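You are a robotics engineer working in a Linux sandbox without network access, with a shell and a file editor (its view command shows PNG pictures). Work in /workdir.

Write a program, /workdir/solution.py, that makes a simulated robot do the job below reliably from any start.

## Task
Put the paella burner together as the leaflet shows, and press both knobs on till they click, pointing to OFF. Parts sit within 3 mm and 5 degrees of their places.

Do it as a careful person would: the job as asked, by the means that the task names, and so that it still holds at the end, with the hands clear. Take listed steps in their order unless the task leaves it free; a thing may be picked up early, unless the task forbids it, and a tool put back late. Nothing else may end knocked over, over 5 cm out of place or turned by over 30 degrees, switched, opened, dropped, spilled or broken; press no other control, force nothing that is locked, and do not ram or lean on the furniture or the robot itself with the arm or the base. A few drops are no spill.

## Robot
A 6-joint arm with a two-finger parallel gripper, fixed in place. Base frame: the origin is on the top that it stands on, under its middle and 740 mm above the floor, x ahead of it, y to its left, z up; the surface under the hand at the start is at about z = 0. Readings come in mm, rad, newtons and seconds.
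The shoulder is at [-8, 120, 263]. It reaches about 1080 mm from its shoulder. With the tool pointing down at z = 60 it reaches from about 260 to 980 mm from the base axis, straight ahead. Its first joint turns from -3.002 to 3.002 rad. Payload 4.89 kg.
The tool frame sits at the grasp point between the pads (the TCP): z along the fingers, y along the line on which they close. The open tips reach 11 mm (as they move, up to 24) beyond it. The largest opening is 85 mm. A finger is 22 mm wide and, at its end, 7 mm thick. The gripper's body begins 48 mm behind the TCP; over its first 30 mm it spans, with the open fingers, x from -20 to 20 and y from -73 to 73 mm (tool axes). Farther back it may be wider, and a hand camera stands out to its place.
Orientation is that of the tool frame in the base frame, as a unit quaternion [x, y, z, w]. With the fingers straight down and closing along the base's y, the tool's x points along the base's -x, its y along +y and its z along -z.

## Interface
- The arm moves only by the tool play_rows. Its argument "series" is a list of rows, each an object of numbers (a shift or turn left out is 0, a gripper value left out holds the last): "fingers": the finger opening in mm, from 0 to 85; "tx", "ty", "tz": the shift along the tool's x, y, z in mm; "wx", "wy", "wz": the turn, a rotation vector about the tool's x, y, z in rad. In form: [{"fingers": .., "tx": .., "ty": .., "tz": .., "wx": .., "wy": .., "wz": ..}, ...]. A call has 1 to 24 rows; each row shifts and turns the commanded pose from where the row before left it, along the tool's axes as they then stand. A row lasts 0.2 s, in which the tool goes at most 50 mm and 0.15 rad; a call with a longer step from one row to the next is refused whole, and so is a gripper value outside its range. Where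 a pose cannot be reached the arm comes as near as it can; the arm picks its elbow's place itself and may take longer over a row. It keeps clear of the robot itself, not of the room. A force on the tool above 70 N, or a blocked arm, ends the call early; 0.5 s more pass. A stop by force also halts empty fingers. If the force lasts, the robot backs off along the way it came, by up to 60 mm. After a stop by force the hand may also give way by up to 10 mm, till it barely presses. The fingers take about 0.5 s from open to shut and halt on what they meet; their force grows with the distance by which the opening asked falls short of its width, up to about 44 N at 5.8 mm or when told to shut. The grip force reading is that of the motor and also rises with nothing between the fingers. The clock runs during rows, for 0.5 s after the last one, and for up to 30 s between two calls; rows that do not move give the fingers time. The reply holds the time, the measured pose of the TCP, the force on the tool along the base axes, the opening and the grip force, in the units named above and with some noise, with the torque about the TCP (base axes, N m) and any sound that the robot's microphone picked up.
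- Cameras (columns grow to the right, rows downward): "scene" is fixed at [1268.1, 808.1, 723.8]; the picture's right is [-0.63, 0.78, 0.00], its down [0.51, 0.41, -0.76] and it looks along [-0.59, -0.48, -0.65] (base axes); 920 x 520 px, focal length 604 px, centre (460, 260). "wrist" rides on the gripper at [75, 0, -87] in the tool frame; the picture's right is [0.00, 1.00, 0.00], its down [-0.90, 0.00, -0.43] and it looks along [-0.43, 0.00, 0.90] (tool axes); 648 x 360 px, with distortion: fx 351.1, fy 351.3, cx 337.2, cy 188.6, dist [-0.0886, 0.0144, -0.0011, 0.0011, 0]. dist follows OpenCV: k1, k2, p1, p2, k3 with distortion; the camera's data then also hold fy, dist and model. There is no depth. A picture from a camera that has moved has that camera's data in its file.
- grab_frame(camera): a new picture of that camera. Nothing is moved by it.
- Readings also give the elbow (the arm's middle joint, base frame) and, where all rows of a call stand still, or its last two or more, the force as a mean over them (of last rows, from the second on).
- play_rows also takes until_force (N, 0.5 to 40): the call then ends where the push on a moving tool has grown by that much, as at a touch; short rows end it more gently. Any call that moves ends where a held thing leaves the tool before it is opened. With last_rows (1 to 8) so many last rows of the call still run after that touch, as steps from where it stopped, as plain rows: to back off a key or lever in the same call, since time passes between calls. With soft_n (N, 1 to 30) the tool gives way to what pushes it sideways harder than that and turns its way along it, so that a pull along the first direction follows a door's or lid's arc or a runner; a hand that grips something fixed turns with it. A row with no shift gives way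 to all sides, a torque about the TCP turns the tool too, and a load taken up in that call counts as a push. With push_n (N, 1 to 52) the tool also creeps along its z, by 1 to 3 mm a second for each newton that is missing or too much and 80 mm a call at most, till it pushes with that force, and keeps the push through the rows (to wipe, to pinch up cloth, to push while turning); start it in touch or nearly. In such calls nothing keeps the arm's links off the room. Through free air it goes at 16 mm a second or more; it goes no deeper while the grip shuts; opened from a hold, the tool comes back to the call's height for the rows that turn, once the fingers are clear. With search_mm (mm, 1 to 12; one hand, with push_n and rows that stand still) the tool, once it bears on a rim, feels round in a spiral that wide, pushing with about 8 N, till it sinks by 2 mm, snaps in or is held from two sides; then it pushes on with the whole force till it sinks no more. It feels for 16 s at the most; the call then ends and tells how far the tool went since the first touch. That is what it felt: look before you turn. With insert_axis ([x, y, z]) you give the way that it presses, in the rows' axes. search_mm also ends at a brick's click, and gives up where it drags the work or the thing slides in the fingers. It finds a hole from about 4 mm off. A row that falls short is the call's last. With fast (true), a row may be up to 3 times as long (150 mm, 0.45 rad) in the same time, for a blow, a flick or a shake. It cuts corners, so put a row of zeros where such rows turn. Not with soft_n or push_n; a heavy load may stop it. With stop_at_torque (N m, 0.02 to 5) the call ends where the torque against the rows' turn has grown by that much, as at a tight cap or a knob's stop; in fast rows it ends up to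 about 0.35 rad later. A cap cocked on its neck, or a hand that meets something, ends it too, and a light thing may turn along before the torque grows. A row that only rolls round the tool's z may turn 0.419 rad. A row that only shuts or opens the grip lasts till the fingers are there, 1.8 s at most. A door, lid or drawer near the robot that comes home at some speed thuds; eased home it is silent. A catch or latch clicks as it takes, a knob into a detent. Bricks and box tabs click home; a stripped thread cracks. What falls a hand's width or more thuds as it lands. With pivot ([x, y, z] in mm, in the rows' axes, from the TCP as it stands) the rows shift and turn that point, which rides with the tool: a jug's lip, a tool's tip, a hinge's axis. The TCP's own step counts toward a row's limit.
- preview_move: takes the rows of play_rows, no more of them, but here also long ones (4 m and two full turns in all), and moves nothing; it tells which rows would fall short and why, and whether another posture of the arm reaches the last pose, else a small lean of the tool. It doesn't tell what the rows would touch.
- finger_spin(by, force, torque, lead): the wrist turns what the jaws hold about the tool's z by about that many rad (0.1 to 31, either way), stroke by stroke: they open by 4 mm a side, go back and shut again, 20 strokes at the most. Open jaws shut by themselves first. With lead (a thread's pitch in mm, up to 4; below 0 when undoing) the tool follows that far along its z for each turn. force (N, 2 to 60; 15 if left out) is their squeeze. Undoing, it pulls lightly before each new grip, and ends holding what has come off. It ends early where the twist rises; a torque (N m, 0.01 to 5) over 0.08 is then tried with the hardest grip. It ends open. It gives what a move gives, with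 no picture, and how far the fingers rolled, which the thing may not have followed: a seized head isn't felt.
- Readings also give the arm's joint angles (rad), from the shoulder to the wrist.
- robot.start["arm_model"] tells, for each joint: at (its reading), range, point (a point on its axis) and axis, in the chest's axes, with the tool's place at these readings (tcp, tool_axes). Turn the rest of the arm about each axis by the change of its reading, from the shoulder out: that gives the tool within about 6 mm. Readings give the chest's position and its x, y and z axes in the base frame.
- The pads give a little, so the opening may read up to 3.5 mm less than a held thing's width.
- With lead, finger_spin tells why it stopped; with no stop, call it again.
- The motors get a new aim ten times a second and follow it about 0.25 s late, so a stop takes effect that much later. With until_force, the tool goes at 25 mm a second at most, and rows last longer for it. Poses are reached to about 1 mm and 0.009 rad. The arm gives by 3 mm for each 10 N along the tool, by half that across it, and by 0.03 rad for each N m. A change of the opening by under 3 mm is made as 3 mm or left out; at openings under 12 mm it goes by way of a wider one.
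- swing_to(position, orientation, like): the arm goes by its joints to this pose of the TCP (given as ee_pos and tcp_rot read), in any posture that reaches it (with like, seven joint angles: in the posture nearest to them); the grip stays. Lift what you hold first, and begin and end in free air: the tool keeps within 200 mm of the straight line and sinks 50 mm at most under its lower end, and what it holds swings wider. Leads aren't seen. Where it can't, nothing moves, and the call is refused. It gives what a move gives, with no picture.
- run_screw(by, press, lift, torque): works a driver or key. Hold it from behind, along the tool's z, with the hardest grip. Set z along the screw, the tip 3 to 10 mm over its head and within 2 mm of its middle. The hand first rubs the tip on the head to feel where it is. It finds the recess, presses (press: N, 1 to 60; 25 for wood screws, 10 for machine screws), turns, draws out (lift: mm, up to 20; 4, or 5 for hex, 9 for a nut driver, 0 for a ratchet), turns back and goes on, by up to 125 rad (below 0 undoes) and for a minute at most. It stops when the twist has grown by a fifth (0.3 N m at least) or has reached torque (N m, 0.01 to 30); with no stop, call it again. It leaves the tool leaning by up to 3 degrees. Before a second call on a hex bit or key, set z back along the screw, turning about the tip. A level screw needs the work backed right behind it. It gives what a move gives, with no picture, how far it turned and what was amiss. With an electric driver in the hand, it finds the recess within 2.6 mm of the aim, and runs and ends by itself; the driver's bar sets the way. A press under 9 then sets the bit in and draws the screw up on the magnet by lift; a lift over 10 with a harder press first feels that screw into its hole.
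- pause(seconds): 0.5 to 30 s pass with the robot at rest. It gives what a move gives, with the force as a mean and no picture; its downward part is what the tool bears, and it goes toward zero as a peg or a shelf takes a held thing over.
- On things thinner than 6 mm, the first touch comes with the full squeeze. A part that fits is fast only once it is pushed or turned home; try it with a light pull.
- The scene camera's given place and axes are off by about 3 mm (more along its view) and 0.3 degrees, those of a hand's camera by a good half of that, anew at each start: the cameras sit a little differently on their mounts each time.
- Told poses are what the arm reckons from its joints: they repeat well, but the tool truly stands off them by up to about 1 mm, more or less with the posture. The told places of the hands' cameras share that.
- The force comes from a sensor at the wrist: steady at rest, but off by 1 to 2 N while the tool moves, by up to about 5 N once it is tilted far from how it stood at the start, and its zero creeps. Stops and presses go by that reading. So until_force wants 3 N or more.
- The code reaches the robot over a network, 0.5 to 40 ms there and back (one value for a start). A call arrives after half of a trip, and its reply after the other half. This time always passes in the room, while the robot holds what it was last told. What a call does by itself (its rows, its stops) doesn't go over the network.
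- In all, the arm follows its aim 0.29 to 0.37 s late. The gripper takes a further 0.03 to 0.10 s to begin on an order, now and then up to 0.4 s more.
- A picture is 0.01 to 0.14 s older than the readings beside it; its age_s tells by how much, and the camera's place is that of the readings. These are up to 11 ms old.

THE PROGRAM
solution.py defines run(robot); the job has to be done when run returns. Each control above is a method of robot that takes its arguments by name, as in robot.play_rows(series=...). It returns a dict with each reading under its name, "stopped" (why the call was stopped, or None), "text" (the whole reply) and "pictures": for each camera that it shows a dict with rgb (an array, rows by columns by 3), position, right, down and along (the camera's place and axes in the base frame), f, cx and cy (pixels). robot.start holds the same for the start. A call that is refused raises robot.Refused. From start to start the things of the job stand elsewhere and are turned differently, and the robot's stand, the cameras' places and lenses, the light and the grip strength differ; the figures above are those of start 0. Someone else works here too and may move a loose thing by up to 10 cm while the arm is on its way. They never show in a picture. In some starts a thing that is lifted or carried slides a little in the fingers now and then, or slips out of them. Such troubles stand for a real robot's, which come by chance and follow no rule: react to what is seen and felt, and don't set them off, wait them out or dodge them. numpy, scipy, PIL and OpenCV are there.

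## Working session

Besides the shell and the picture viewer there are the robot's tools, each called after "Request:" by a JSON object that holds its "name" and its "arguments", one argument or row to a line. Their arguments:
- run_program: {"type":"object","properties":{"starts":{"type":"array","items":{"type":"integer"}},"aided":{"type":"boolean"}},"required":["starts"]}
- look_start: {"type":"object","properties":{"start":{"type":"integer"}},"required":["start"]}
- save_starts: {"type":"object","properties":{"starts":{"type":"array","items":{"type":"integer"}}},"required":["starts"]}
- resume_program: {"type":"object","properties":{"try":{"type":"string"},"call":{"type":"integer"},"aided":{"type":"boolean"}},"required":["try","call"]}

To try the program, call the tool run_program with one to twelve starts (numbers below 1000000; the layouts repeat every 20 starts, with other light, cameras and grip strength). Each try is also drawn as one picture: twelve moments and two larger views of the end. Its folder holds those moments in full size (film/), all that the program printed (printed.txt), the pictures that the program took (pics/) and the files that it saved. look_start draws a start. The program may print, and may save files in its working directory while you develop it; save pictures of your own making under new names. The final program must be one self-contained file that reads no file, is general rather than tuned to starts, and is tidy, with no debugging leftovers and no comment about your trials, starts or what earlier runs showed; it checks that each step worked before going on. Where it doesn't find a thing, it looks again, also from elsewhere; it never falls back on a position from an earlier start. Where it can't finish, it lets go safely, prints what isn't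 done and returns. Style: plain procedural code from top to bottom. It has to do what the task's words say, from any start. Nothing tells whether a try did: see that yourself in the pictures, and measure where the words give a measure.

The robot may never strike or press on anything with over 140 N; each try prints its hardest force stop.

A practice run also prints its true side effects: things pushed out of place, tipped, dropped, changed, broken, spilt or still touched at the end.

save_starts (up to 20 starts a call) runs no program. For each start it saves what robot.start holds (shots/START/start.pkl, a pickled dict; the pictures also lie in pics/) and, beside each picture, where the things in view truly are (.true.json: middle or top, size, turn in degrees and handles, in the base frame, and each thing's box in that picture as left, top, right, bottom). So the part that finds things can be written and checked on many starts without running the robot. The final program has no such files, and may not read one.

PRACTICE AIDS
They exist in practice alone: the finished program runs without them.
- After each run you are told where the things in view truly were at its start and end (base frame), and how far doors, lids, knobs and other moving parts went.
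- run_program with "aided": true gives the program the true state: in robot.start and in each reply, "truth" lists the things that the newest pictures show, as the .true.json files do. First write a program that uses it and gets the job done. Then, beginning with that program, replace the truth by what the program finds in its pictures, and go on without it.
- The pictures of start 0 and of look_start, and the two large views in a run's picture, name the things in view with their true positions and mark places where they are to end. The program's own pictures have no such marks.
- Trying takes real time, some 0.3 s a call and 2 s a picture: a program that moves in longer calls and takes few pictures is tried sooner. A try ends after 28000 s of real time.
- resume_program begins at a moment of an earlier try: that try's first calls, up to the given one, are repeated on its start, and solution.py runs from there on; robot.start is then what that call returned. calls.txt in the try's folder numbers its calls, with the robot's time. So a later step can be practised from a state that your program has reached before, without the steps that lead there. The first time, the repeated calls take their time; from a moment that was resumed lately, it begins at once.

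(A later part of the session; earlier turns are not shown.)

```bash
cd /workdir; cat src/p3*.py
```

```text
# ---------------------------------------------------------------- clearance

ROOMY = 25.0
BULKY = ("leaflet", "wall", "stand", "rice box")


def solids_of(job, without=()):
    """The solids that may hide something on the table."""
    things = [t for t in job["things"] if t["kind"] != "wall" and not any(t is w for w in without)]
    return [s for thing in things for s in placed(SOLIDS[thing["kind"]], thing["T"])]


def obstacles(job, without=None, margin=0.0):
    """Surface points of what stands on the table, sorted along x, with a wider margin for what is coarsely known."""
    things = [t for t in job["things"] if t is not without]
    fine, bulky = (np.vstack([apply(t["T"], SKIN[t["kind"]]) for t in things if (t["kind"] in BULKY) == big])
                   for big in (False, True))
    points = np.vstack([np.c_[fine, np.full(len(fine), margin)], np.c_[bulky, np.full(len(bulky), 7.0)]])
    return {"points": points[points[:, 0].argsort()], "for arm": np.vstack([fine[::40], bulky[::3]]),
            "fine": cKDTree(fine), "bulky": cKDTree(bulky)}


def from_segment(points, a, b):
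    offsets = points - a
    offsets -= np.clip(offsets @ (b - a) / ((b - a) @ (b - a)), 0, 1)[:, None] * (b - a)
    return np.sqrt(np.einsum("ij,ij->i", offsets, offsets).min())


@lru_cache(maxsize=None)
def hand_solids(opening):
    return finger_solids(opening) + HAND_BODY


def clearance(room, T, opening, load=None):
    """The least gap left by hand, arm and load (points in the tool's axes) at a tool pose; negative if out of reach."""
    q = joints_for(T)
    if q is None:
        return -100.0
    hand, line = hand_solids(round(opening)), arm_at(q)[1]
    corners = apply(T, np.vstack([s["corners"] for s in hand]))
    gaps = [ROOMY, corners[:, 2].min() + 1, line[5:, 2].min() - 70, 400 * np.r_[q - JOINT_MIN, JOINT_MAX - q].min()]
    low, high = corners.min(0) - ROOMY, corners.max(0) + ROOMY
    near = room["points"][slice(*np.searchsorted(room["points"][:, 0], (low[0], high[0])))]
    near = near[(near[:, 1] > low[1]) & (near[:, 1] < high[1]) & (near[:, 2] > low[2])]
    if len(near):
        local = apply(inv(T), near[:, :3]).T
        gaps += [((s["planes"][:, :3] @ local + s["planes"][:, 3:]).max(0) - near[:, 3]).min() for s in hand]
    if load is not None:
        carried = apply(T, load)
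        gaps += [room["fine"].query(carried, distance_upper_bound=ROOMY)[0].min() - 1,
                 room["bulky"].query(carried, distance_upper_bound=ROOMY)[0].min() - 7, carried[:, 2].min() + 6]
        corners = np.vstack([corners, carried])
    if min(gaps) > 0:
        gaps += [from_segment(corners, line[k], line[k + 1]) - radius for k, radius in ((0, 85), (1, 75), (2, 70), (4, 58))]
        gaps += [from_segment(room["for arm"], line[k], line[k + 1]) - radius
                 for k, radius in ((2, 66), (3, 82), (4, 62), (5, 68), (6, 64))]
    return min(gaps)


def straight(A, B, step=25.0):
    distance, angle = gap(A, B)
    count = int(max(distance / step, angle / (0.004 * step))) + 1
    return [blend(A, B, k / count) for k in range(1, count + 1)]


def ways_across(A, B):
    """Two ways on which the tool turns as it would by the joints: along the straight line, and along the joints' arc."""
    a, b = joints_for(A), joints_for(B)
    count = int(max(np.abs(b - a).max() / 0.12, gap(A, B)[0] / 30)) + 1
    shares = np.arange(1, count + 1) / count
    arc = [arm_at(a + (b - a) * share)[0] for share in shares]
    line = [pose(blend(A, B, share)[:3, 3], P[:3, :3]) for share, P in zip(shares, arc)]
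    joints = [a] + [joints_for(P) for P in line]
    return [line, arc] if all(q is not None for q in joints) and np.abs(np.diff(joints, axis=0)).max() < 0.3 else [arc]


def way_up(room, T, height, opening, load):
    """Poses from T up to a height: straight up or, where that is barred, with a step aside first."""
    needed = np.clip(clearance(room, T, opening, load) - 1, -50, 6)
    for aside in np.vstack([np.zeros(3)] + [circle(30 * k, 8 * k) for k in (1, 2, 3, 4)]):
        low, high = pose(aside) @ T, pose(aside + Z * max(height - T[2, 3], 0)) @ T
        if clearance(room, high, opening, load) > 4:
            way = straight(T, low, 12) + straight(low, high, 15)
            if all(clearance(room, P, opening, load) >= needed for P in way):
                return way
    return None


def free_way(room, A, B, opening, load):
    needed = np.clip(min(clearance(room, P, opening, load) for P in (A, B)) - 1, 3, 18)
    return next((way for way in ways_across(A, B) if all(clearance(room, P, opening, load) >= needed for P in way)), None)


def plan_way(room, start, goal, opening, load=None):
    """Free legs from start to goal, over the lowest height that leaves room; failing that, with a detour."""
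    lower, ends = min(start[2, 3], goal[2, 3]), []
    for height in [max(lower, 125)] + [h for h in (150, 175, 210, 260, 320, 380, 440) if h > lower]:
        up, down = way_up(room, start, height, opening, load), way_up(room, goal, height, opening, load)
        if up and down:
            ends.append((up, down[-1], down[-2::-1] + [goal]))
            across = free_way(room, up[-1], down[-1], opening, load)
            if across:
                return [up, across, ends[-1][2]]
    chance = np.random.default_rng(0)
    for k in range(200 if ends else 0):
        up, above, down = ends[k % len(ends)]
        arc = ways_across(up[-1], above)[-1]
        via = pose(chance.normal(0, 60 + k, 3)) @ arc[chance.integers(len(arc))]
        first = via[2, 3] < 520 and clearance(room, via, opening, load) > 18 and free_way(room, up[-1], via, opening, load)
        second = first and free_way(room, via, above, opening, load)
        if second:
            return [up, first, second, down]
    return None


# ---------------------------------------------------------------- moving

def note(job, reply):
    """Take in the readings of a reply. A held part goes along with the tool, unless the fingers have lost it."""
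    job["tool"] = pose(reply["ee_pos"], Rotation.from_quat(reply["tcp_rot"]).as_matrix())
    job["joints"] = np.delete(reply["joint angles"], 2)
    job["opening"] = reply["grip_width"]
    job["snaps"] += "snap" in str(reply.get("heard"))
    if reply.get("heard") or reply.get("stopped"): debug("      ~", reply["time"], reply.get("heard"), str(reply.get("stopped"))[:70], reply["wrist_force"])
    job["time"], job["reply"] = reply["time"], reply  # debug
    part = job["held"]
    if part is not None:
        part["T"] = job["tool"] @ part["in hand"]
        if job["opening"] < 4 or "left the tool" in str(reply.get("stopped")):
            print(f"The {part['kind']} has slipped out of the fingers.")
            job["held"] = None
    return reply


def rest(job, seconds=0.5):
    """Wait, and return the mean force on the tool."""
    return np.array(note(job, job["robot"].pause(seconds=seconds))["mean force"])


def paced(poses, pace):
    """Resample a path into rows of at most pace mm that start and end gently."""
    lengths = [max(d / pace, a / min(0.0045 * pace, 0.14), 1e-6) for d, a in map(gap, poses, poses[1:])]
    ends = np.r_[0, np.cumsum(lengths)]
    count = int(ends[-1]) + 1
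    speeds = np.r_[0.35, 0.7, np.ones(count - 2), 0.65, 0.3] if count > 2 else np.array([0.4, 1, 0.6] if count > 1 else [1.0])
    reached = np.cumsum(speeds) / speeds.sum() * ends[-1]
    legs = np.minimum(np.searchsorted(ends, reached), len(lengths)) - 1
    return [blend(poses[k], poses[k + 1], (s - ends[k]) / lengths[k]) for k, s in zip(legs, reached)]


def play(job, rows, **options):
    """Play some rows. The aim, from which the next rows start, is the measured pose after a stop."""
    stopped = note(job, job["robot"].play_rows(series=rows, **options))["stopped"]
    if stopped:
        job["aim"] = job["tool"]
    return stopped


def follow(job, legs, pace=45.0, **options):
    """Move along some lists of poses. Returns whether the move ran to its end."""
    poses = [job["aim"]]
    for leg in legs:
        if max(gap(poses[-1], P)[0] + 100 * gap(poses[-1], P)[1] for P in leg) > 0.05:
            poses += paced([poses[-1]] + leg, pace)
    steps = [inv(A) @ B for A, B in zip(poses, poses[1:])]
    rows = [dict(zip(("tx", "ty", "tz", "wx", "wy", "wz"), map(float, np.r_[S[:3, 3], rotvec(S)]))) for S in steps]
    for first in range(0, len(rows), 24):
        job["aim"] = poses[min(first + 24, len(rows))]
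        if play(job, rows[first:first + 24], **options):
            return False
        if gap(job["aim"], job["tool"])[0] > 30:
            debug("      ~ fell short", job["aim"], job["tool"])
            rest(job)
            job["aim"] = job["tool"]
            return False
    return True


def glide(job, goal, pace=20.0, **options):
    return follow(job, [[goal]], pace, **options)


def set_fingers(job, opening):
    play(job, [{"fingers": float(opening)}])
    rest(job)


def load_of(job):
    held = job["held"]
    return None if held is None else apply(held["in hand"], SKIN[held["kind"]][::3])


def travel(job, goal):
    """Go to a pose through free air. Returns whether the hand got there."""
    load = load_of(job)
    way = plan_way(obstacles(job, job["held"]), job["aim"], goal, job["opening"], load)
    if way is None: debug("      ~ no way", job["aim"], goal)
    return way is not None and follow(job, way, 45 if load is None else 32)


# ---------------------------------------------------------------- looking

def look(job):
    """A picture from the hand's camera, taken at rest. The aim is drawn towards where the tool has settled."""
    rest(job)
    distance, angle = gap(job["aim"], job["tool"])
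    job["aim"] = blend(job["aim"], job["tool"], np.clip(max(distance / 2, angle / 0.02), 0.35, 1))
    picture = job["robot"].grab_frame(camera="wrist")["pictures"]["wrist"]
    view = make_view(picture, placed(finger_solids(job["opening"], 1.2), job["tool"]) + arm_solids(job["joints"])[:4])
    return dict(view, T=view["T"] @ job["mount"])


def look_from_afar(job):
    picture = job["robot"].grab_frame(camera="scene")["pictures"]["scene"]
    view = make_view(picture, placed(hand_solids(round(job["opening"])), job["tool"]) + arm_solids(job["joints"]))
    return dict(view, T=view["T"] @ job["scene mount"])


def vantage(target, distance, bearing, slant):
    """The tool pose that shows a target above the fingers, along a line that is slant off the vertical."""
    axes = turn(Z * bearing) @ turn(-Y * (slant - 17 * DEG)) @ np.diag([-1.0, 1, -1])
    return pose(target - axes @ apply(CAMERA, distance * unit(np.array([0, -0.15, 1]))), axes)


def go_to_view(job, target, distance, slant, earlier=(), bearings=()):
    """Bring the camera to about this distance and slant from a target, on another side than in the earlier views."""
    room, options = obstacles(job, job["held"]), []
    for stretch in (1, 1.25, 1.6, 0.8):
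        for lean in (0, -12, 12, 24, -24):
            for way in every(20):
                T = vantage(target, distance * stretch, way, slant + lean * DEG)
                q = joints_for(T)
                if q is not None and T[2, 3] > 100:
                    sight = unit(apply(T, CAMERA[:3, 3]) - target)
                    alike = sum(max(0, 0.55 - norm(sight - unit(v["T"][:3, 3] - target))) for v in earlier)
                    off = min((abs(wrap(way - bearing)) for bearing in bearings), default=0)
                    cost = 3 * abs(stretch - 1) + abs(lean) / 20 + 6 * alike + 1.5 * off + 0.2 * norm(q - job["joints"])
                    options.append((cost, T, q))
    barred = []
    for _, T, q in sorted(options, key=lambda o: o[0]):
        untried = len(barred) < 6 and all(norm(q[:3] - b[:3]) > 0.2 for b in barred)
        if untried and clearance(room, T, job["opening"], load_of(job)) > 18:
            if travel(job, T):
                if job["held"] is None and job["opening"] < 75 and clearance(room, T, 85) > 8:
                    set_fingers(job, 85)
                return True
            barred.append(q)
    return False


def look_at(job, target, distance, slant, earlier=(), bearings=()):
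    """A list with one view of a target, or an empty one if the hand cannot get there."""
    return [look(job)] if go_to_view(job, target, distance, slant, earlier, bearings) else []
```

```bash
cd /workdir; cat src/p1*.py; cat dev/dbg.py; cat dev/sum.py
```

```text
"""Assemble the paella burner: small ring, large ring, three pan supports, two knobs.

Parts are found by fitting solid models to the edges in calibrated pictures. Grips and
paths are checked against these models, parts are set in under force control, and each
step is confirmed by looking at the result. Units are mm, rad and N; poses are 4x4 matrices.
"""
from functools import lru_cache, partial

import cv2
import numpy as np
from scipy.ndimage import gaussian_filter1d
from scipy.spatial import ConvexHull, cKDTree
from scipy.spatial.transform import Rotation

# ---------------------------------------------------------------- geometry

X, Y, Z = np.eye(3)
DEG = np.pi / 180
norm = np.linalg.norm
inv = np.linalg.inv


def turn(vector):
    return Rotation.from_rotvec(vector).as_matrix()


def rotvec(matrix):
    return Rotation.from_matrix(matrix[:3, :3]).as_rotvec()


def pose(position=(0, 0, 0), rotation=np.eye(3)):
    T = np.eye(4)
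    T[:3, :3], T[:3, 3] = rotation, position
    return T


def flat_pose(x, y, z, yaw):
    return pose((x, y, z), turn(Z * yaw))


def apply(T, points):
    return np.asarray(points, float) @ T[:3, :3].T + T[:3, 3]


def raised(T, height):
    return pose(Z * height) @ T


def heading(vector):
    return np.arctan2(vector[1], vector[0])


def wrap(angle, period=2 * np.pi):
    return (angle + period / 2) % period - period / 2


def unit(vectors):
    return vectors / norm(vectors, axis=-1, keepdims=True)


def gap(A, B):
    """Distance and angle between two poses."""
    return norm(A[:3, 3] - B[:3, 3]), norm(rotvec(inv(A) @ B))


def blend(A, B, share):
    return pose(A[:3, 3] + share * (B[:3, 3] - A[:3, 3]), A[:3, :3] @ turn(share * rotvec(inv(A) @ B)))


# ---------------------------------------------------------------- models: lists of convex solids

def box(x0, x1, y0, y1, z0, z1):
    return np.array([(x, y, z) for x in (x0, x1) for y in (y0, y1) for z in (z0, z1)], float)


def bevelled(x0, x1, y0, y1, z0, z1, c):
    return np.vstack([box(x0, x1, y0 + c, y1 - c, z0 + c, z1 - c), box(x0 + c, x1 - c, y0, y1, z0 + c, z1 - c),
                      box(x0 + c, x1 - c, y0 + c, y1 - c, z0, z1)])


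def circle(radius, count, phase=0.0):
    angles = (np.arange(count) + phase) * 2 * np.pi / count
    return radius * np.c_[np.cos(angles), np.sin(angles), np.zeros(count)]


def rod(start, end, radius, sides=20):
    start, end = np.array(start, float), np.array(end, float)
    rim = circle(radius * (1 + (np.pi / sides) ** 2 / 3), sides) @ np.linalg.svd([end - start])[2][[1, 2, 0]]
    return np.vstack([start + rim, end + rim])


def upright(x, y, z0, z1, radius):
    return rod((x, y, z0), (x, y, z1), radius)


def solid(paint, *corners):
    corners = np.vstack(corners)
    return {"paint": paint, "corners": corners, "planes": np.unique(ConvexHull(corners).equations.round(5), axis=0)}


def placed(solids, T):
    back = inv(T)
    return [{"paint": s["paint"], "corners": apply(T, s["corners"]), "planes": s["planes"] @ back} for s in solids]


def skin(solids, spacing):
    """Points all over the surface of some solids."""
    points = []
    for s in solids:
        for a, b, c in s["corners"][ConvexHull(s["corners"]).simplices]:
            n = int(max(norm(b - a), norm(c - a), norm(c - b)) / spacing) + 1
            i, j = np.triu_indices(n + 1)
            points.append(a + np.outer(i / n, b - a) + np.outer(1 - j / n, c - a))
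    points = np.vstack(points)
    return points[np.unique(np.round(points / spacing), axis=0, return_index=True)[1]]


def frame_solids():
    """Origin on the table under the hub, x towards the valve plate and its OFF marks."""
    solids = [solid("black", upright(0, 0, 34, 55, 14)), solid("white", box(176.5, 247.2, -55.5, 55.5, 65, 66)),
              solid("black", rod((200, -70, 44), (200, 64, 44), 9)), solid("dull", rod((200, 64, 44), (200, 97, 44), 5))]
    for k in range(3):
        spoke = [bevelled(140, 160, -10, 10, 4, 85, 0.4), upright(150, 0, 0, 5, 10.3), box(0, 150 if k else 195, -3, 3, 36, 53)]
        spoke += [upright(r, 0, 52, 67, 8) for r in (55, 110) if k]
        solids += placed([solid("black", c) for c in spoke], flat_pose(0, 0, 0, k * 120 * DEG))
    for x, y in (SPIGOT["small ring"], SPIGOT["large ring"]):
        solids += [solid("brass", upright(x, y, 40, 67, 12)), solid("black", rod((x, y, 46), (190, y, 46), 5.9)),
                   solid("brass", upright(200, y, 65, 68, 7)), solid("brass", upright(200, y, 66, 80, 3)),
                   solid("dull", box(189, 211, y - 9, y + 9, 33, 60))]
    return solids


def ring_solids(name, pieces=48):
    """Origin at the level of the legs' tips; the axes are those of the frame when the ring is on it."""
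    radius = RADIUS[name]
    section = circle(9.75, 16)[:, [0, 2, 1]] + (radius * (1 + (np.pi / pieces) ** 2 / 3), 0, 30)
    piece = [solid("red", section, section @ turn(Z * 2 * np.pi / pieces).T)]
    solids = [placed(piece, flat_pose(0, 0, 0, 2 * np.pi * k / pieces))[0] for k in range(pieces)]
    return solids + [solid("dull", upright(x, y, 0, 23, r)) for (x, y, _), r in zip(PEGS[name], (8, 4, 4))]


def support_solids():
    """Origin in the middle of the shoulder, the peg down, the arm along x."""
    return [solid("black", bevelled(-8, 8, -8, 8, 0, 33.85, 1.4)),
            solid("black", bevelled(-6.1, 6.1, -6.1, 6.1, -22, 2, 0.5), box(-4.5, 4.5, -4.5, 4.5, -24, -23)),
            solid("black", bevelled(0, 41, -4.05, 4.05, 17.9, 33.85, 1), bevelled(82, 84.8, -4.05, 4.05, 25.7, 33.85, 1))]


def knob_solids():
    """Origin in the middle of the underside, the pointer along x."""
    pointer = np.array([(1.8, -4.25, 24.2), (1.8, 4.25, 24.2), (14.9, 0, 24.2)])
    return [solid("black", rod((0, 0, 0), (0, 0, 6), 15.85, 32)),
            solid("black", bevelled(-15.2, 15.2, -6.3, 6.3, 3, 24.2, 1.1)), solid("white", pointer, pointer + 0.1 * Z)]


def leaflet_solids():
    """Origin in the middle of the lower edge, y towards the wall."""
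    return [solid("white", box(-210, 210, 0, 3, 0, 4), box(-210, 210, 141, 144, 263, 267)),
            solid("dull", box(-210, 210, 3, 193, 0, 3), box(-210, 210, 141, 144, 258, 262))]


def wall_solids():
    """In the table's axes: the wall behind it, and a shelf on its brackets at either end."""
    shelf = [box(695, 1000, 172, 360, 682, 900), box(770, 805, 210, 360, 660, 682), box(770, 805, 335, 360, 540, 682)]
    return [solid("dull", c) for c in [box(-1000, 1000, 355, 356, 0, 900)] + shelf + [c * (-1, 1, 1) for c in shelf]]


RADIUS = {"small ring": 55.0, "large ring": 110.0}
SPIGOT = {"small ring": (46.1, 30.0), "large ring": (105.8, -30.0)}
PEGS = {name: np.vstack([(*SPIGOT[name], 0), circle(RADIUS[name], 3)[1:]]) for name in RADIUS}
PEGS.update({"support": np.array([(0.0, 0, -24)]), "knob": np.zeros((1, 3))})
FLAME_HOLES = {"small ring": 23, "large ring": 46}
SOLIDS = {"frame": frame_solids(), "small ring": ring_solids("small ring"), "large ring": ring_solids("large ring"),
          "support": support_solids(), "knob": knob_solids(), "leaflet": leaflet_solids(),
          "holder": [solid("wood", box(-50, 50, -68, 68, 0, 30)), solid("wood", box(42, 50, -68, 68, 30, 54))]
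          + [solid("hole", box(-36.7, -23.3, y - 6.7, y + 6.7, 29, 30.05)) for y in (-45, 0, 45)],
          "rice box": [solid("dull", box(-62, 62, -38, 38, 0, 185))],
          "wall": wall_solids(),
          "stand": [solid("dull", box(-118, 152, -215, 143, 68, 101)), solid("dull", upright(0, 0, 0, 70, 105)),
                    solid("dull", upright(-88, -172, 100, 900, 36))]}
SPACING = {"leaflet": 12, "wall": 30, "stand": 10, "rice box": 10}
SKIN = {kind: skin(solids, SPACING.get(kind, 3)) for kind, solids in SOLIDS.items()}

# Where each kind of part belongs, in the frame's axes, and how deep it goes in.
SEATS = {"small ring": [pose((0, 0, 56))], "large ring": [pose((0, 0, 56))],
         "support": [flat_pose(*p[:2], 85, heading(-p)) for p in circle(150, 3)],
         "knob": [pose((200, y, 68)) for y in (-30, 30)]}
DEPTH = {"small ring": 11.0, "large ring": 11.0, "support": 24.0, "knob": 12.0}
TABLE_TOP = -0.5


def fingertip(opening):
    """How far the fingertips reach beyond the TCP."""
    return 10.5 + 0.93 * (np.sqrt(57.15 ** 2 - (opening / 2 - 4.9) ** 2) - 43.04)


def finger_solids(opening, swell=0.0):
    tip, face, s = fingertip(opening), opening / 2, swell
    finger = [solid("hand", box(-11 - s, 11 + s, face - s, face + 7 + s, tip - 38, tip + s)),
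              solid("hand", box(-9 - s, 9 + s, face + 1, face + 13 + s, tip - 45, tip - 6 + s)),
              solid("hand", box(-15 - s, 15 + s, face + 1 - s, face + 28 + s, tip - 52, tip - 38 + s),
                    box(-20, 20, 5, 64 + opening / 8.5 + s, -96, -62))]
    return finger + placed(finger, flat_pose(0, 0, 0, np.pi))


HAND_BODY = [solid("hand", c) for c in (box(-17, 17, -46, 46, -105, -48), rod((0, 0, -295), (0, 0, -103), 40, 10),
                                        box(-54, -30, -16, 16, -123, -85), box(63, 99, -16, 16, -120, -85),
                                        box(38, 70, -8, 8, -128, -104))]
CAMERA = pose((75, 0, -86.5), np.array([Y, unit(np.array([-0.9025, 0, -0.4307])), unit(np.array([-0.4307, 0, 0.9025]))]).T)

# ---------------------------------------------------------------- the arm

SHOULDER = np.array([60.0, 0.0, 263.0])
UPPER_ARM, FOREARM, WRIST_OFFSET, WRIST_LINK, HAND_LENGTH = 425.0, 392.2, 134.0, 100.0, 242.0
JOINT_MIN = np.array([-2.9, -1.6, 0.25, -1.1, 0.3, -2.98])
JOINT_MAX = np.array([2.9, 1.9, 2.78, 4.7, 2.84, 2.98])


def arm_at(q):
    """Tool pose and the line through the arm's joints, from the base out."""
    out, side = turn(Z * q[0]).T[:2]
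    elbow = SHOULDER + UPPER_ARM * (np.sin(q[1]) * out + np.cos(q[1]) * Z)
    wrist = elbow + FOREARM * (np.sin(q[1] + q[2]) * out + np.cos(q[1] + q[2]) * Z)
    pitch = q[1] + q[2] - q[3]
    link = np.cos(pitch) * out - np.sin(pitch) * Z
    z = np.cos(q[4]) * side - np.sin(q[4]) * (np.sin(pitch) * out + np.cos(pitch) * Z)
    x = -np.cos(q[5]) * link - np.sin(q[5]) * np.cross(z, link)
    hand = wrist + WRIST_OFFSET * side + WRIST_LINK * link
    line = [SHOULDER - 160 * Z, SHOULDER, SHOULDER + 138 * side, elbow + 138 * side, elbow, wrist,
            wrist + WRIST_OFFSET * side, hand]
    return pose(hand + HAND_LENGTH * z, np.c_[x, np.cross(z, x), z]), np.array(line)


def arm_solids(q):
    line = arm_at(q)[1]
    return [solid("hand", rod(a - 40 * unit(b - a), b + 40 * unit(b - a), radius, 8))
            for a, b, radius in zip(line, line[1:], (80, 70, 65, 65, 50, 50, 50))]


def joints_for(T):
    """Elbow-up joint angles for a tool pose, or None where it is out of reach."""
    x, z = T[:3, 0], T[:3, 2]
    hand = T[:3, 3] - HAND_LENGTH * z - SHOULDER
    if norm(hand[:2]) < WRIST_OFFSET + 40:
        return None
    base = wrap(heading(hand) - np.arcsin(WRIST_OFFSET / norm(hand[:2])))
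    out, side = turn(Z * base).T[:2]
    pitch = np.arctan2(-z @ out, -z[2])
    link = np.cos(pitch) * out - np.sin(pitch) * Z
    a, b = (hand - WRIST_LINK * link) @ out, (hand - WRIST_LINK * link)[2]
    elbow = np.arccos(np.clip((a * a + b * b - UPPER_ARM ** 2 - FOREARM ** 2) / (2 * UPPER_ARM * FOREARM), -1, 1))
    lift = np.arctan2(a, b) - np.arctan2(FOREARM * np.sin(elbow), UPPER_ARM + FOREARM * np.cos(elbow))
    q = np.array([base, lift, elbow, wrap(lift + elbow - pitch - 1.8) + 1.8, np.arccos(np.clip(z @ side, -1, 1)),
                  np.arctan2(-x @ np.cross(z, link), -x @ link)])
    return q if (q > JOINT_MIN - 0.06).all() and (q < JOINT_MAX + 0.06).all() else None




def debug(*a):
    def show(x):
        if getattr(x, "shape", 0) == (4, 4):
            return "(%.1f %.1f %.1f|%.1f %.1f %.1f)" % (*x[:3, 3], *Rotation.from_matrix(x[:3, :3]).as_euler("ZYX", degrees=True)[::-1])
        if isinstance(x, (float, np.floating)):
            return "%.3g" % x if abs(x) < 100 else "%.0f" % x
            return "[" + " ".join(map(show, x)) + "]"
        return str(x)
    line = " ".join(map(show, a))
    with open("log.txt", "a") as f:
        f.write(line + "\n")


import pickle, time
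_shots = [0]
_make_view = make_view


def make_view(picture, hidden_by=()):
    view = _make_view(picture, hidden_by)
    view["shot"] = _shots[0]
    _shots[0] += 1
    return view


def dump(name, job, part=None, views=()):
    keep = {k: v for k, v in job.items() if k not in ("robot", "reply", "failed grips")}
    with open("dump.pkl", "ab") as f:
        pickle.dump((name, keep, {"part": part, "views": [{k: v for k, v in view.items() if k not in ("rgb", "maps")} for view in views]}), f)
import sys,glob,re
for r in sorted(glob.glob(f'/workdir/runs/{sys.argv[1]}*')):
    L=open(r+'/log.txt').read().splitlines(); out=[]; cur=''; prev=''
    for l in L:
        t=l.split()
        if l.startswith('=='): cur=(t[1][0].upper() if t[2]=='ring' else t[1][0])+l.split('(')[0].split()[-1]
        e=None
        if 'no way' in l: e='noway'
        elif 'fell short' in l: e='SHORT'
        elif 'passed its limit' in l or 'blocked' in l: e='FORCE'
        elif 'left the tool' in l: e='LOST'
        elif 'thud' in l: e='thud'
        elif l.startswith('  before grip') and float(t[2])<.3: e='moved(%s)'%t[2]
        elif 'changed by as much' in l and prev.startswith('  before grip'): e='BUMP'
        elif l.startswith('  felt'): e='felt'
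        elif l.startswith('  pressed'): e='press'
        elif l.startswith('  fallen'): e='fallen'
        elif l.startswith('  push'): e='push'+('None' if 'None' in l else '')
        elif l.startswith('  move None'): e='NOMOVE'
        elif l.startswith('  move [None'): e='via'
        elif l.startswith('    slipped'): e='slip'
        elif l.startswith('  gripped') and float(t[-2])<4: e='EMPTY'
        elif l.startswith('  table') and cur: e='survey'
        elif l.startswith('check') and float(t[2] if t[1] in('knob','support') else t[3])<.55: e='check:'+t[1]+(t[2] if t[1] in('knob','support') else t[3])
        elif l.startswith('calibrate') and float(t[2])<.85: e='cal'+t[2]
        if e and (not out or out[-1]!=cur+':'+e): out.append(cur+':'+e)
        prev=l
    print(r.split('/')[-1],L[-1],' '.join(out))
```

```bash
cd /workdir; cat src/p5*.py
```

```text
# ---------------------------------------------------------------- grips

def grips_at(tip, closing, pointing, width, cost, inserts=True, aside=(0, 0, 0)):
    """The two grips whose fingertips end at a point of a part, coming in a little aside; T is the tool in the part's axes."""
    return [{"T": pose(tip - fingertip(width) * pointing, np.c_[np.cross(y, pointing), y, pointing]),
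             "width": width, "cost": cost, "inserts": inserts, "aside": aside} for y in (closing, -closing)]


def ring_grips(name):
    """A round tube turns between the pads, so they take in a leg as well; only the light ring can do without."""
    grips = []
    for leg, cost in zip(PEGS[name], (0, 2, 2)):
        for lean in np.array([0, 14, -14, 28, -28]) * DEG:
            for height, extra in ((10, 0), (14, 3)):
                grips += grips_at(leg + height * Z, unit(leg), -turn(unit(leg) * lean) @ Z, 18, cost + extra + 4 * abs(lean))
    for out in circle(1, 12) if name == "small ring" else []:
        for along, across in ((0, 0), (25, 0), (-25, 0), (0, 20), (0, -20), (0, 40), (0, -40)):
            lean = turn(out * along * DEG) @ turn(np.cross(Z, out) * across * DEG)
            tip = RADIUS[name] * out + 30 * Z - 13 * lean @ Z
            grips += grips_at(tip, lean @ out, -lean @ Z, 20, 4 + abs(along + across) / 20, False)
    return grips


def knob_grips():
    grips = []
    for lean in np.arange(-165, 181, 15) * DEG:
        for closing, width, cost in ((Y, 12.4, 0), (X, 31, 2)):
            pointing = -turn(closing * lean) @ Z
            if abs(lean) < 50 * DEG:
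                grips += grips_at(Z * (9 + 11 * abs(np.sin(lean))), closing, pointing, width, cost + 3 * abs(lean))
            else:
                grips += grips_at(Z * 18 + 5 * pointing, closing, pointing, width, cost + 3, False)
                grips += grips_at(Z * 5 + 6 * pointing, closing, pointing, 32, 6, False)
    return grips


def support_grips():
    grips = []
    for lean in np.arange(-60, 61, 15) * DEG:
        pointing = -turn(Y * lean) @ Z
        for x, z, cost in [(2, 21, 0), (2, 33, 2)] + [(11, 24, 2)] * int(lean > 20 * DEG):
            grips += grips_at(np.array([x, 0, z]) + 12 * pointing, Y, pointing, 16, cost + abs(lean))
    for lean in np.array([-150, -120, -90, 90, 120, 150, 180]) * DEG:
        pointing = -turn(Y * lean) @ Z
        grips += grips_at(np.array([0, 0, 17]) + 8 * pointing, Y, pointing, 16, 3, False)
    for up in (Y, -Y):
        for lean in np.arange(-40, 61, 10) * DEG:
            # Along the arm, on the head: the fingers pass just under the arm and end just over the table.
            pointing, across = -np.cos(lean) * up - np.sin(lean) * Z, np.cos(lean) * Z - np.sin(lean) * up
            offset = 18.2 * np.cos(lean) - 4 * abs(np.sin(lean)) - 12.5
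            depth = (5.2 - offset * np.sin(lean) - 11 * abs(np.sin(lean))) / np.cos(lean)
            tip = offset * across + depth * pointing
            grips += grips_at(tip, X, pointing, 16, 2 + 2 * abs(lean - 40 * DEG), lean > 25 * DEG, -3 * Z)
        for lean in np.array([0, 20, -20, 40, -40]) * DEG:
            pointing, rise = -np.cos(lean) * up + np.sin(lean) * X, 11 * abs(np.sin(lean))
            for x, depth, cost in ((30, 3.5, 2), (42, 2.9, 5), (54, 2.3, 8)):
                grips += grips_at(np.array([x, 0, 26.1]) + (rise - depth) * up, Z, pointing, 15.8, cost + 4 * abs(lean), False)
            grips += grips_at(np.array([8 * np.sin(lean), 0, 5]) + (rise - 4.5) * up, Z, pointing, 58, 9 + 2 * abs(lean), False)
    return grips


def passes_part(kind, grip):
    """Whether the open hand stays off the part itself."""
    local, hand = apply(inv(grip["T"]), SKIN[kind]), hand_solids(round(grip["width"]) + 8)
    return all((local @ s["planes"][:, :3].T + s["planes"][:, 3]).max(1).min() > 0.8 for s in hand)


GRIPS = {"small ring": ring_grips("small ring"), "large ring": ring_grips("large ring"),
         "support": support_grips(), "knob": knob_grips()}
GRIPS = {kind: [g for g in grips if passes_part(kind, g)] for kind, grips in GRIPS.items()}
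STAND_OFF = 55.0


# ---------------------------------------------------------------- planning a move

def access(room, kind, T, grip):
    """Cost and opening for a grip on a part at T, or None. The hand comes and goes along its fingers, and rises shut."""
    tool = T @ grip["T"]
    if tool[2, 2] > -0.4 or any(clearance(room, raised(tool, up), grip["width"]) < 1.2 for up in (0, DEPTH[kind] + 8)):
        return None
    best = None
    for spare, cost in ((16, 0), (8, 0.7)):
        opening = grip["width"] + spare
        near, *further = (clearance(room, tool @ pose(-Z * back), opening) for back in (0, 14, 32, STAND_OFF))
        cost += 3 / max(near, 1) + 8 / max(further[-1], 1) + 2 * (1 + tool[2, 2]) + 3 * max(0.7 - joints_for(tool)[2], 0)
        if min(near, *further) >= 1.2 and further[-1] > 5 and (best is None or cost < best["cost"]):
            best = {"cost": cost, "opening": opening, "short": 0}
    return best


def seating(room, kind, target, grip):
    """As access, for setting a part into a seat; where the fingers need the room, it is let go a little short."""
    if grip["inserts"] and clearance(room, raised(target, DEPTH[kind] + 35) @ grip["T"], grip["width"]) > 6:
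        for short in {"knob": [0], "support": [0, 7, 9, 11, 13]}.get(kind, [0, 3, 4.5, 5.5]):
            way = access(room, kind, raised(target, short), grip)
            if way:
                return dict(way, cost=way["cost"] + short / 5, short=short)
    return None


def from_edge(job, points):
    return ((650, 350) - np.abs(apply(inv(job["table"]), points)[..., :2])).min(-1)


def room_around(job, room, spots):
    """How far some spots on the table are from the things on it and from its edge."""
    things = cKDTree(room["points"][room["points"][:, 2] < 130, :2])
    return np.minimum(things.query(spots[:, :2])[0], from_edge(job, spots) - 30)


def stopovers(job, part, room):
    """For each of some free spots on the table, the best first: the poses in which a part can lie there, with their costs."""
    kind, here = part["kind"], middle_of(part)
    centre, rests = SKIN[kind].mean(0), RESTS[kind][:3 if kind == "support" else None]
    spots = np.vstack([apply(job["table"], grid(range(-600, 601, 30), range(-300, 301, 30), [12])), (*here[:2], 12)])
    free = room_around(job, room, spots) - norm(SKIN[kind] - centre, axis=1).max()
    costs = norm(spots - here, axis=1) / 250 + np.abs(norm(spots, axis=1) - 560) / 150 + 40 / np.clip(free, 1, 70)
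    for _ in range(6):
        k = costs.argmin()
        if free[k] > 12 and np.isfinite(costs[k]):
            poses = [flat_pose(0, 0, TABLE_TOP, yaw) @ lying for lying in rests for yaw in every(30)]
            yield [(pose((spots[k] - apply(T, centre)) * (1, 1, 0)) @ T, costs[k] + 3 * (0.5 < T[2, 2] < 0.9)) for T in poses]
        costs[norm(spots - spots[k], axis=1) < 80] = np.inf


def first_feasible(part, room, moves):
    """The cheapest of some moves for which there is a way from the part to its target."""
    kind, barred = part["kind"], []
    for move in sorted(moves, key=lambda m: m["cost"]):
        grip = move["grip"]
        if len(barred) < 8 and sum(grip is g for g in barred) < 2:
            start, goal = raised(part["T"], DEPTH[kind] + 8) @ grip["T"], raised(move["target"], DEPTH[kind] + 35) @ grip["T"]
            if plan_way(room, start, goal, grip["width"], apply(inv(grip["T"]), SKIN[kind][::3])):
                return move
            barred.append(grip)
    return None


def cost_table(ways):
    return np.array([[way["cost"] if way else np.inf for way in row] for row in ways])


def plan_move(job, part, brush=0.0):
    """The next move of a part: to a seat or, where no one grip will do for that, to a pose on the table that leads on.

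    On their way to the part, the fingers may brush its neighbours by so much.
    """
    kind, room, tight, grips = part["kind"], obstacles(job, part), obstacles(job, part, -brush), GRIPS[part["kind"]]
    prices = np.array([grip["cost"] + 2 * sum(grip is g for g in job["failed grips"]) for grip in grips])
    picks = {k: {"grip": grip, "taking": way, "cost": prices[k] + way["cost"]}
             for k, grip in enumerate(grips) for way in [access(tight, kind, part["T"], grip)] if way}
    seats = {seat: seat_pose(job, kind, seat) for seat in free_seats(job, kind)}
    moves = [dict(pick, seat=seat, target=T, leaving=way, cost=pick["cost"] + way["cost"]) for seat, T in seats.items()
             for pick in picks.values() for way in [seating(room, kind, T, pick["grip"])] if way]
    move = first_feasible(part, room, moves)
    if move or not picks:
        return move
    to_seat = cost_table([[seating(room, kind, T, grip) for grip in grips] for T in seats.values()]).min(0)
    stops, ways = [], []
    for poses in stopovers(job, part, room):
        stops += poses
        ways += [[access(room, kind, T, grip) for grip in grips] for T, _ in poses]
        table, remaining = cost_table(ways), to_seat
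        for _ in range(3):
            # What is left to do from each stop, and with each grip, allowing for one more change of grip each time.
            onward = np.array([cost + 8 for _, cost in stops]) + (table + prices + remaining).min(1)
            remaining = np.minimum(to_seat, (table + onward[:, None]).min(0))
        moves = [dict(pick, seat=None, target=T, leaving=ways[n][k], cost=pick["cost"] + table[n, k] + onward[n])
                 for n, (T, _) in enumerate(stops) for k, pick in picks.items() if np.isfinite(table[n, k] + onward[n])]
        move = first_feasible(part, room, moves)
        if move:
            return move
    return None


def plan_way_in(job, part):
    """Two tool poses that bring a part just gripped at the table's edge further in, as low as there is room for, or None."""
    middle, load, opening = middle_of(part), load_of(job), job["opening"]
    if from_edge(job, middle) > 70:
        return None
    room, overhang, options = obstacles(job, part), max(-apply(job["aim"], load)[:, 2].min(), 0), []
    for lift in (8, 20, 38, 62):
        low = raised(job["aim"], overhang + lift)
        first = clearance(room, low, opening, load)
        for direction in circle(1, 16) if first > 1 else []:
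            for distance in range(10, 131, 10):
                end = pose(distance * direction) @ low
                if clearance(room, end, opening, load) < min(first + distance / 8, 6) - 0.5:
                    break
                gain = min(from_edge(job, middle + distance * direction), 90) - from_edge(job, middle)
                options.append((gain - distance / 10 - lift / 2, low, end))
    for worth, low, end in sorted(options, key=lambda o: -o[0]):
        if worth > 0 and all(clearance(room, raised(end, up), opening, load) > 5 for up in range(20, 121, 20)):
            return low, end
    return None


def plan_push(job, part):
    """Tool poses from and to which the shut fingers push a part to a roomier place, or None."""
    kind, room, whole, centre = part["kind"], obstacles(job, part), obstacles(job), middle_of(part)
    body, shifts = apply(part["T"], SKIN[kind][::3]), []
    for direction in circle(1, 16):
        gaps = [min(room[key].query(body + d * direction)[0].min() for key in ("fine", "bulky")) for d in range(0, 101, 10)]
        shifts += [10 * k * direction for k in (4, 7, 10) if min(gaps[:k + 1]) > min(gaps[0] - 1.5, 4)]
    spots = centre + np.reshape(shifts, (-1, 3))
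    free = room_around(job, room, spots)
    grippable = np.array([any(access(room, kind, pose(shift) @ part["T"], grip) for grip in GRIPS[kind]) for shift in shifts])
    costs = np.abs(norm(spots[:, :2], axis=1) - 560) / 5 - np.minimum(free, RADIUS.get(kind, 30) + 80) - 100 * grippable
    leans = [np.eye(3)] + [turn(axis * lean * DEG) for lean in (25, 45) for axis in circle(1, 8)]
    for k in [k for k in costs.argsort() if free[k] > 15][:14]:
        direction, offsets = unit(shifts[k]), body - centre
        lane = np.abs(offsets @ np.cross(Z, direction)) < 18
        behind = 30 - RADIUS[kind] if kind in RADIUS else 17 - (offsets[lane] @ direction).min(initial=0)
        for R in [lean @ turn(Z * yaw) @ turn(Y * np.pi) for lean in leans for yaw in every(45)]:
            height = max(centre[2] - 15, body[:, 2].min() + 3 + 11 * norm(R[:2, 2]))
            start = pose((*(centre - behind * direction)[:2], height), R) @ pose(-Z * fingertip(0))
            end = pose(shifts[k]) @ start
            if (all(clearance(whole, start @ pose(-Z * back), 0) > 1.5 + back / 12 for back in (0, 14, 32, STAND_OFF))
                    and all(clearance(room, P, 0) > 2 for P in straight(start, end, 10))
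                    and all(clearance(room, P, 0) > 2 for P in straight(end, end @ pose(-Z * STAND_OFF)))
                    and plan_way(whole, job["aim"], start @ pose(-Z * STAND_OFF), 0)):
                return start, end
    return None
```

```bash
cd /workdir; cp -r src src_033; ls runs | tail -30; for d in runs/033* runs/030*; do awk -v d=$d '/^==/{k=$2} /snap/{print d, k, prev2 " || " $0} {prev2=substr($0,1,60)}' $d/log.txt; done | awk '{print $2, $3}' | sort | uniq -c; grep -h "      ~" runs/033*/log.txt | awk '{$2="";print}' | cut -c1-90 | sed 's/\[.*//' | sort | uniq -c | sort -rn | head -20
```

```text
031_start206
031_start208
031_start209
031_start210
031_start211
031_start212
032_start213
032_start214
032_start215
032_start216
032_start217
032_start218
032_start219
032_start223
032_start226
032_start227
032_start231
032_start247
033_start219
033_start301
033_start302
033_start303
033_start305
033_start309
033_start310
033_start311
033_start313
033_start314
033_start317
033_start318
      1 knob lowered
     47 knob press
     23 ~  snap None 
     13 ~  None stopped in row 4: the force on the tool changed by as much as was aske 
      9 ~  None stopped in row 11: the force on the tool changed by as much as was ask 
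      6 ~  None stopped in row 9: the force on the tool changed by as much as was aske 
      6 ~  None stopped in row 1: it sank and bears again, or is held from two sides; 
      6 ~  None stopped in row 12: the force on the tool changed by as much as was ask 
      5 ~  None stopped in row 10: the force on the tool changed by as much as was ask 
      3 ~  None stopped in row 5: the force on the tool changed by as much as was aske 
      3 ~  None stopped in row 14: the force on the tool changed by as much as was ask 
      2 ~  None stopped in row 8: the force on the tool changed by as much as was aske 
      2 ~  None stopped in row 22: the force on the tool changed by as much as was ask 
      1 ~  thud stopped in row 8: the held thing left the tool; the commanded pose is 
      1 ~  thud stopped in row 7: the held thing left the tool; the commanded pose is 
      1 ~  snap stopped in row 1: it sank and bears again, or is held from two sides; 
      1 ~  None stopped in row 9: the held thing left the tool; the commanded pose is 
      1 ~  None stopped in row 7: the held thing left the tool; the commanded pose is 
      1 ~  None stopped in row 7: the force on the tool changed by as much as was aske 
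      1 ~  None stopped in row 6: the held thing left the tool; the commanded pose is 
      1 ~  None stopped in row 6: the force on the tool changed by as much as was aske 
      1 ~  None stopped in row 5: the held thing left the tool; the commanded pose is 
```

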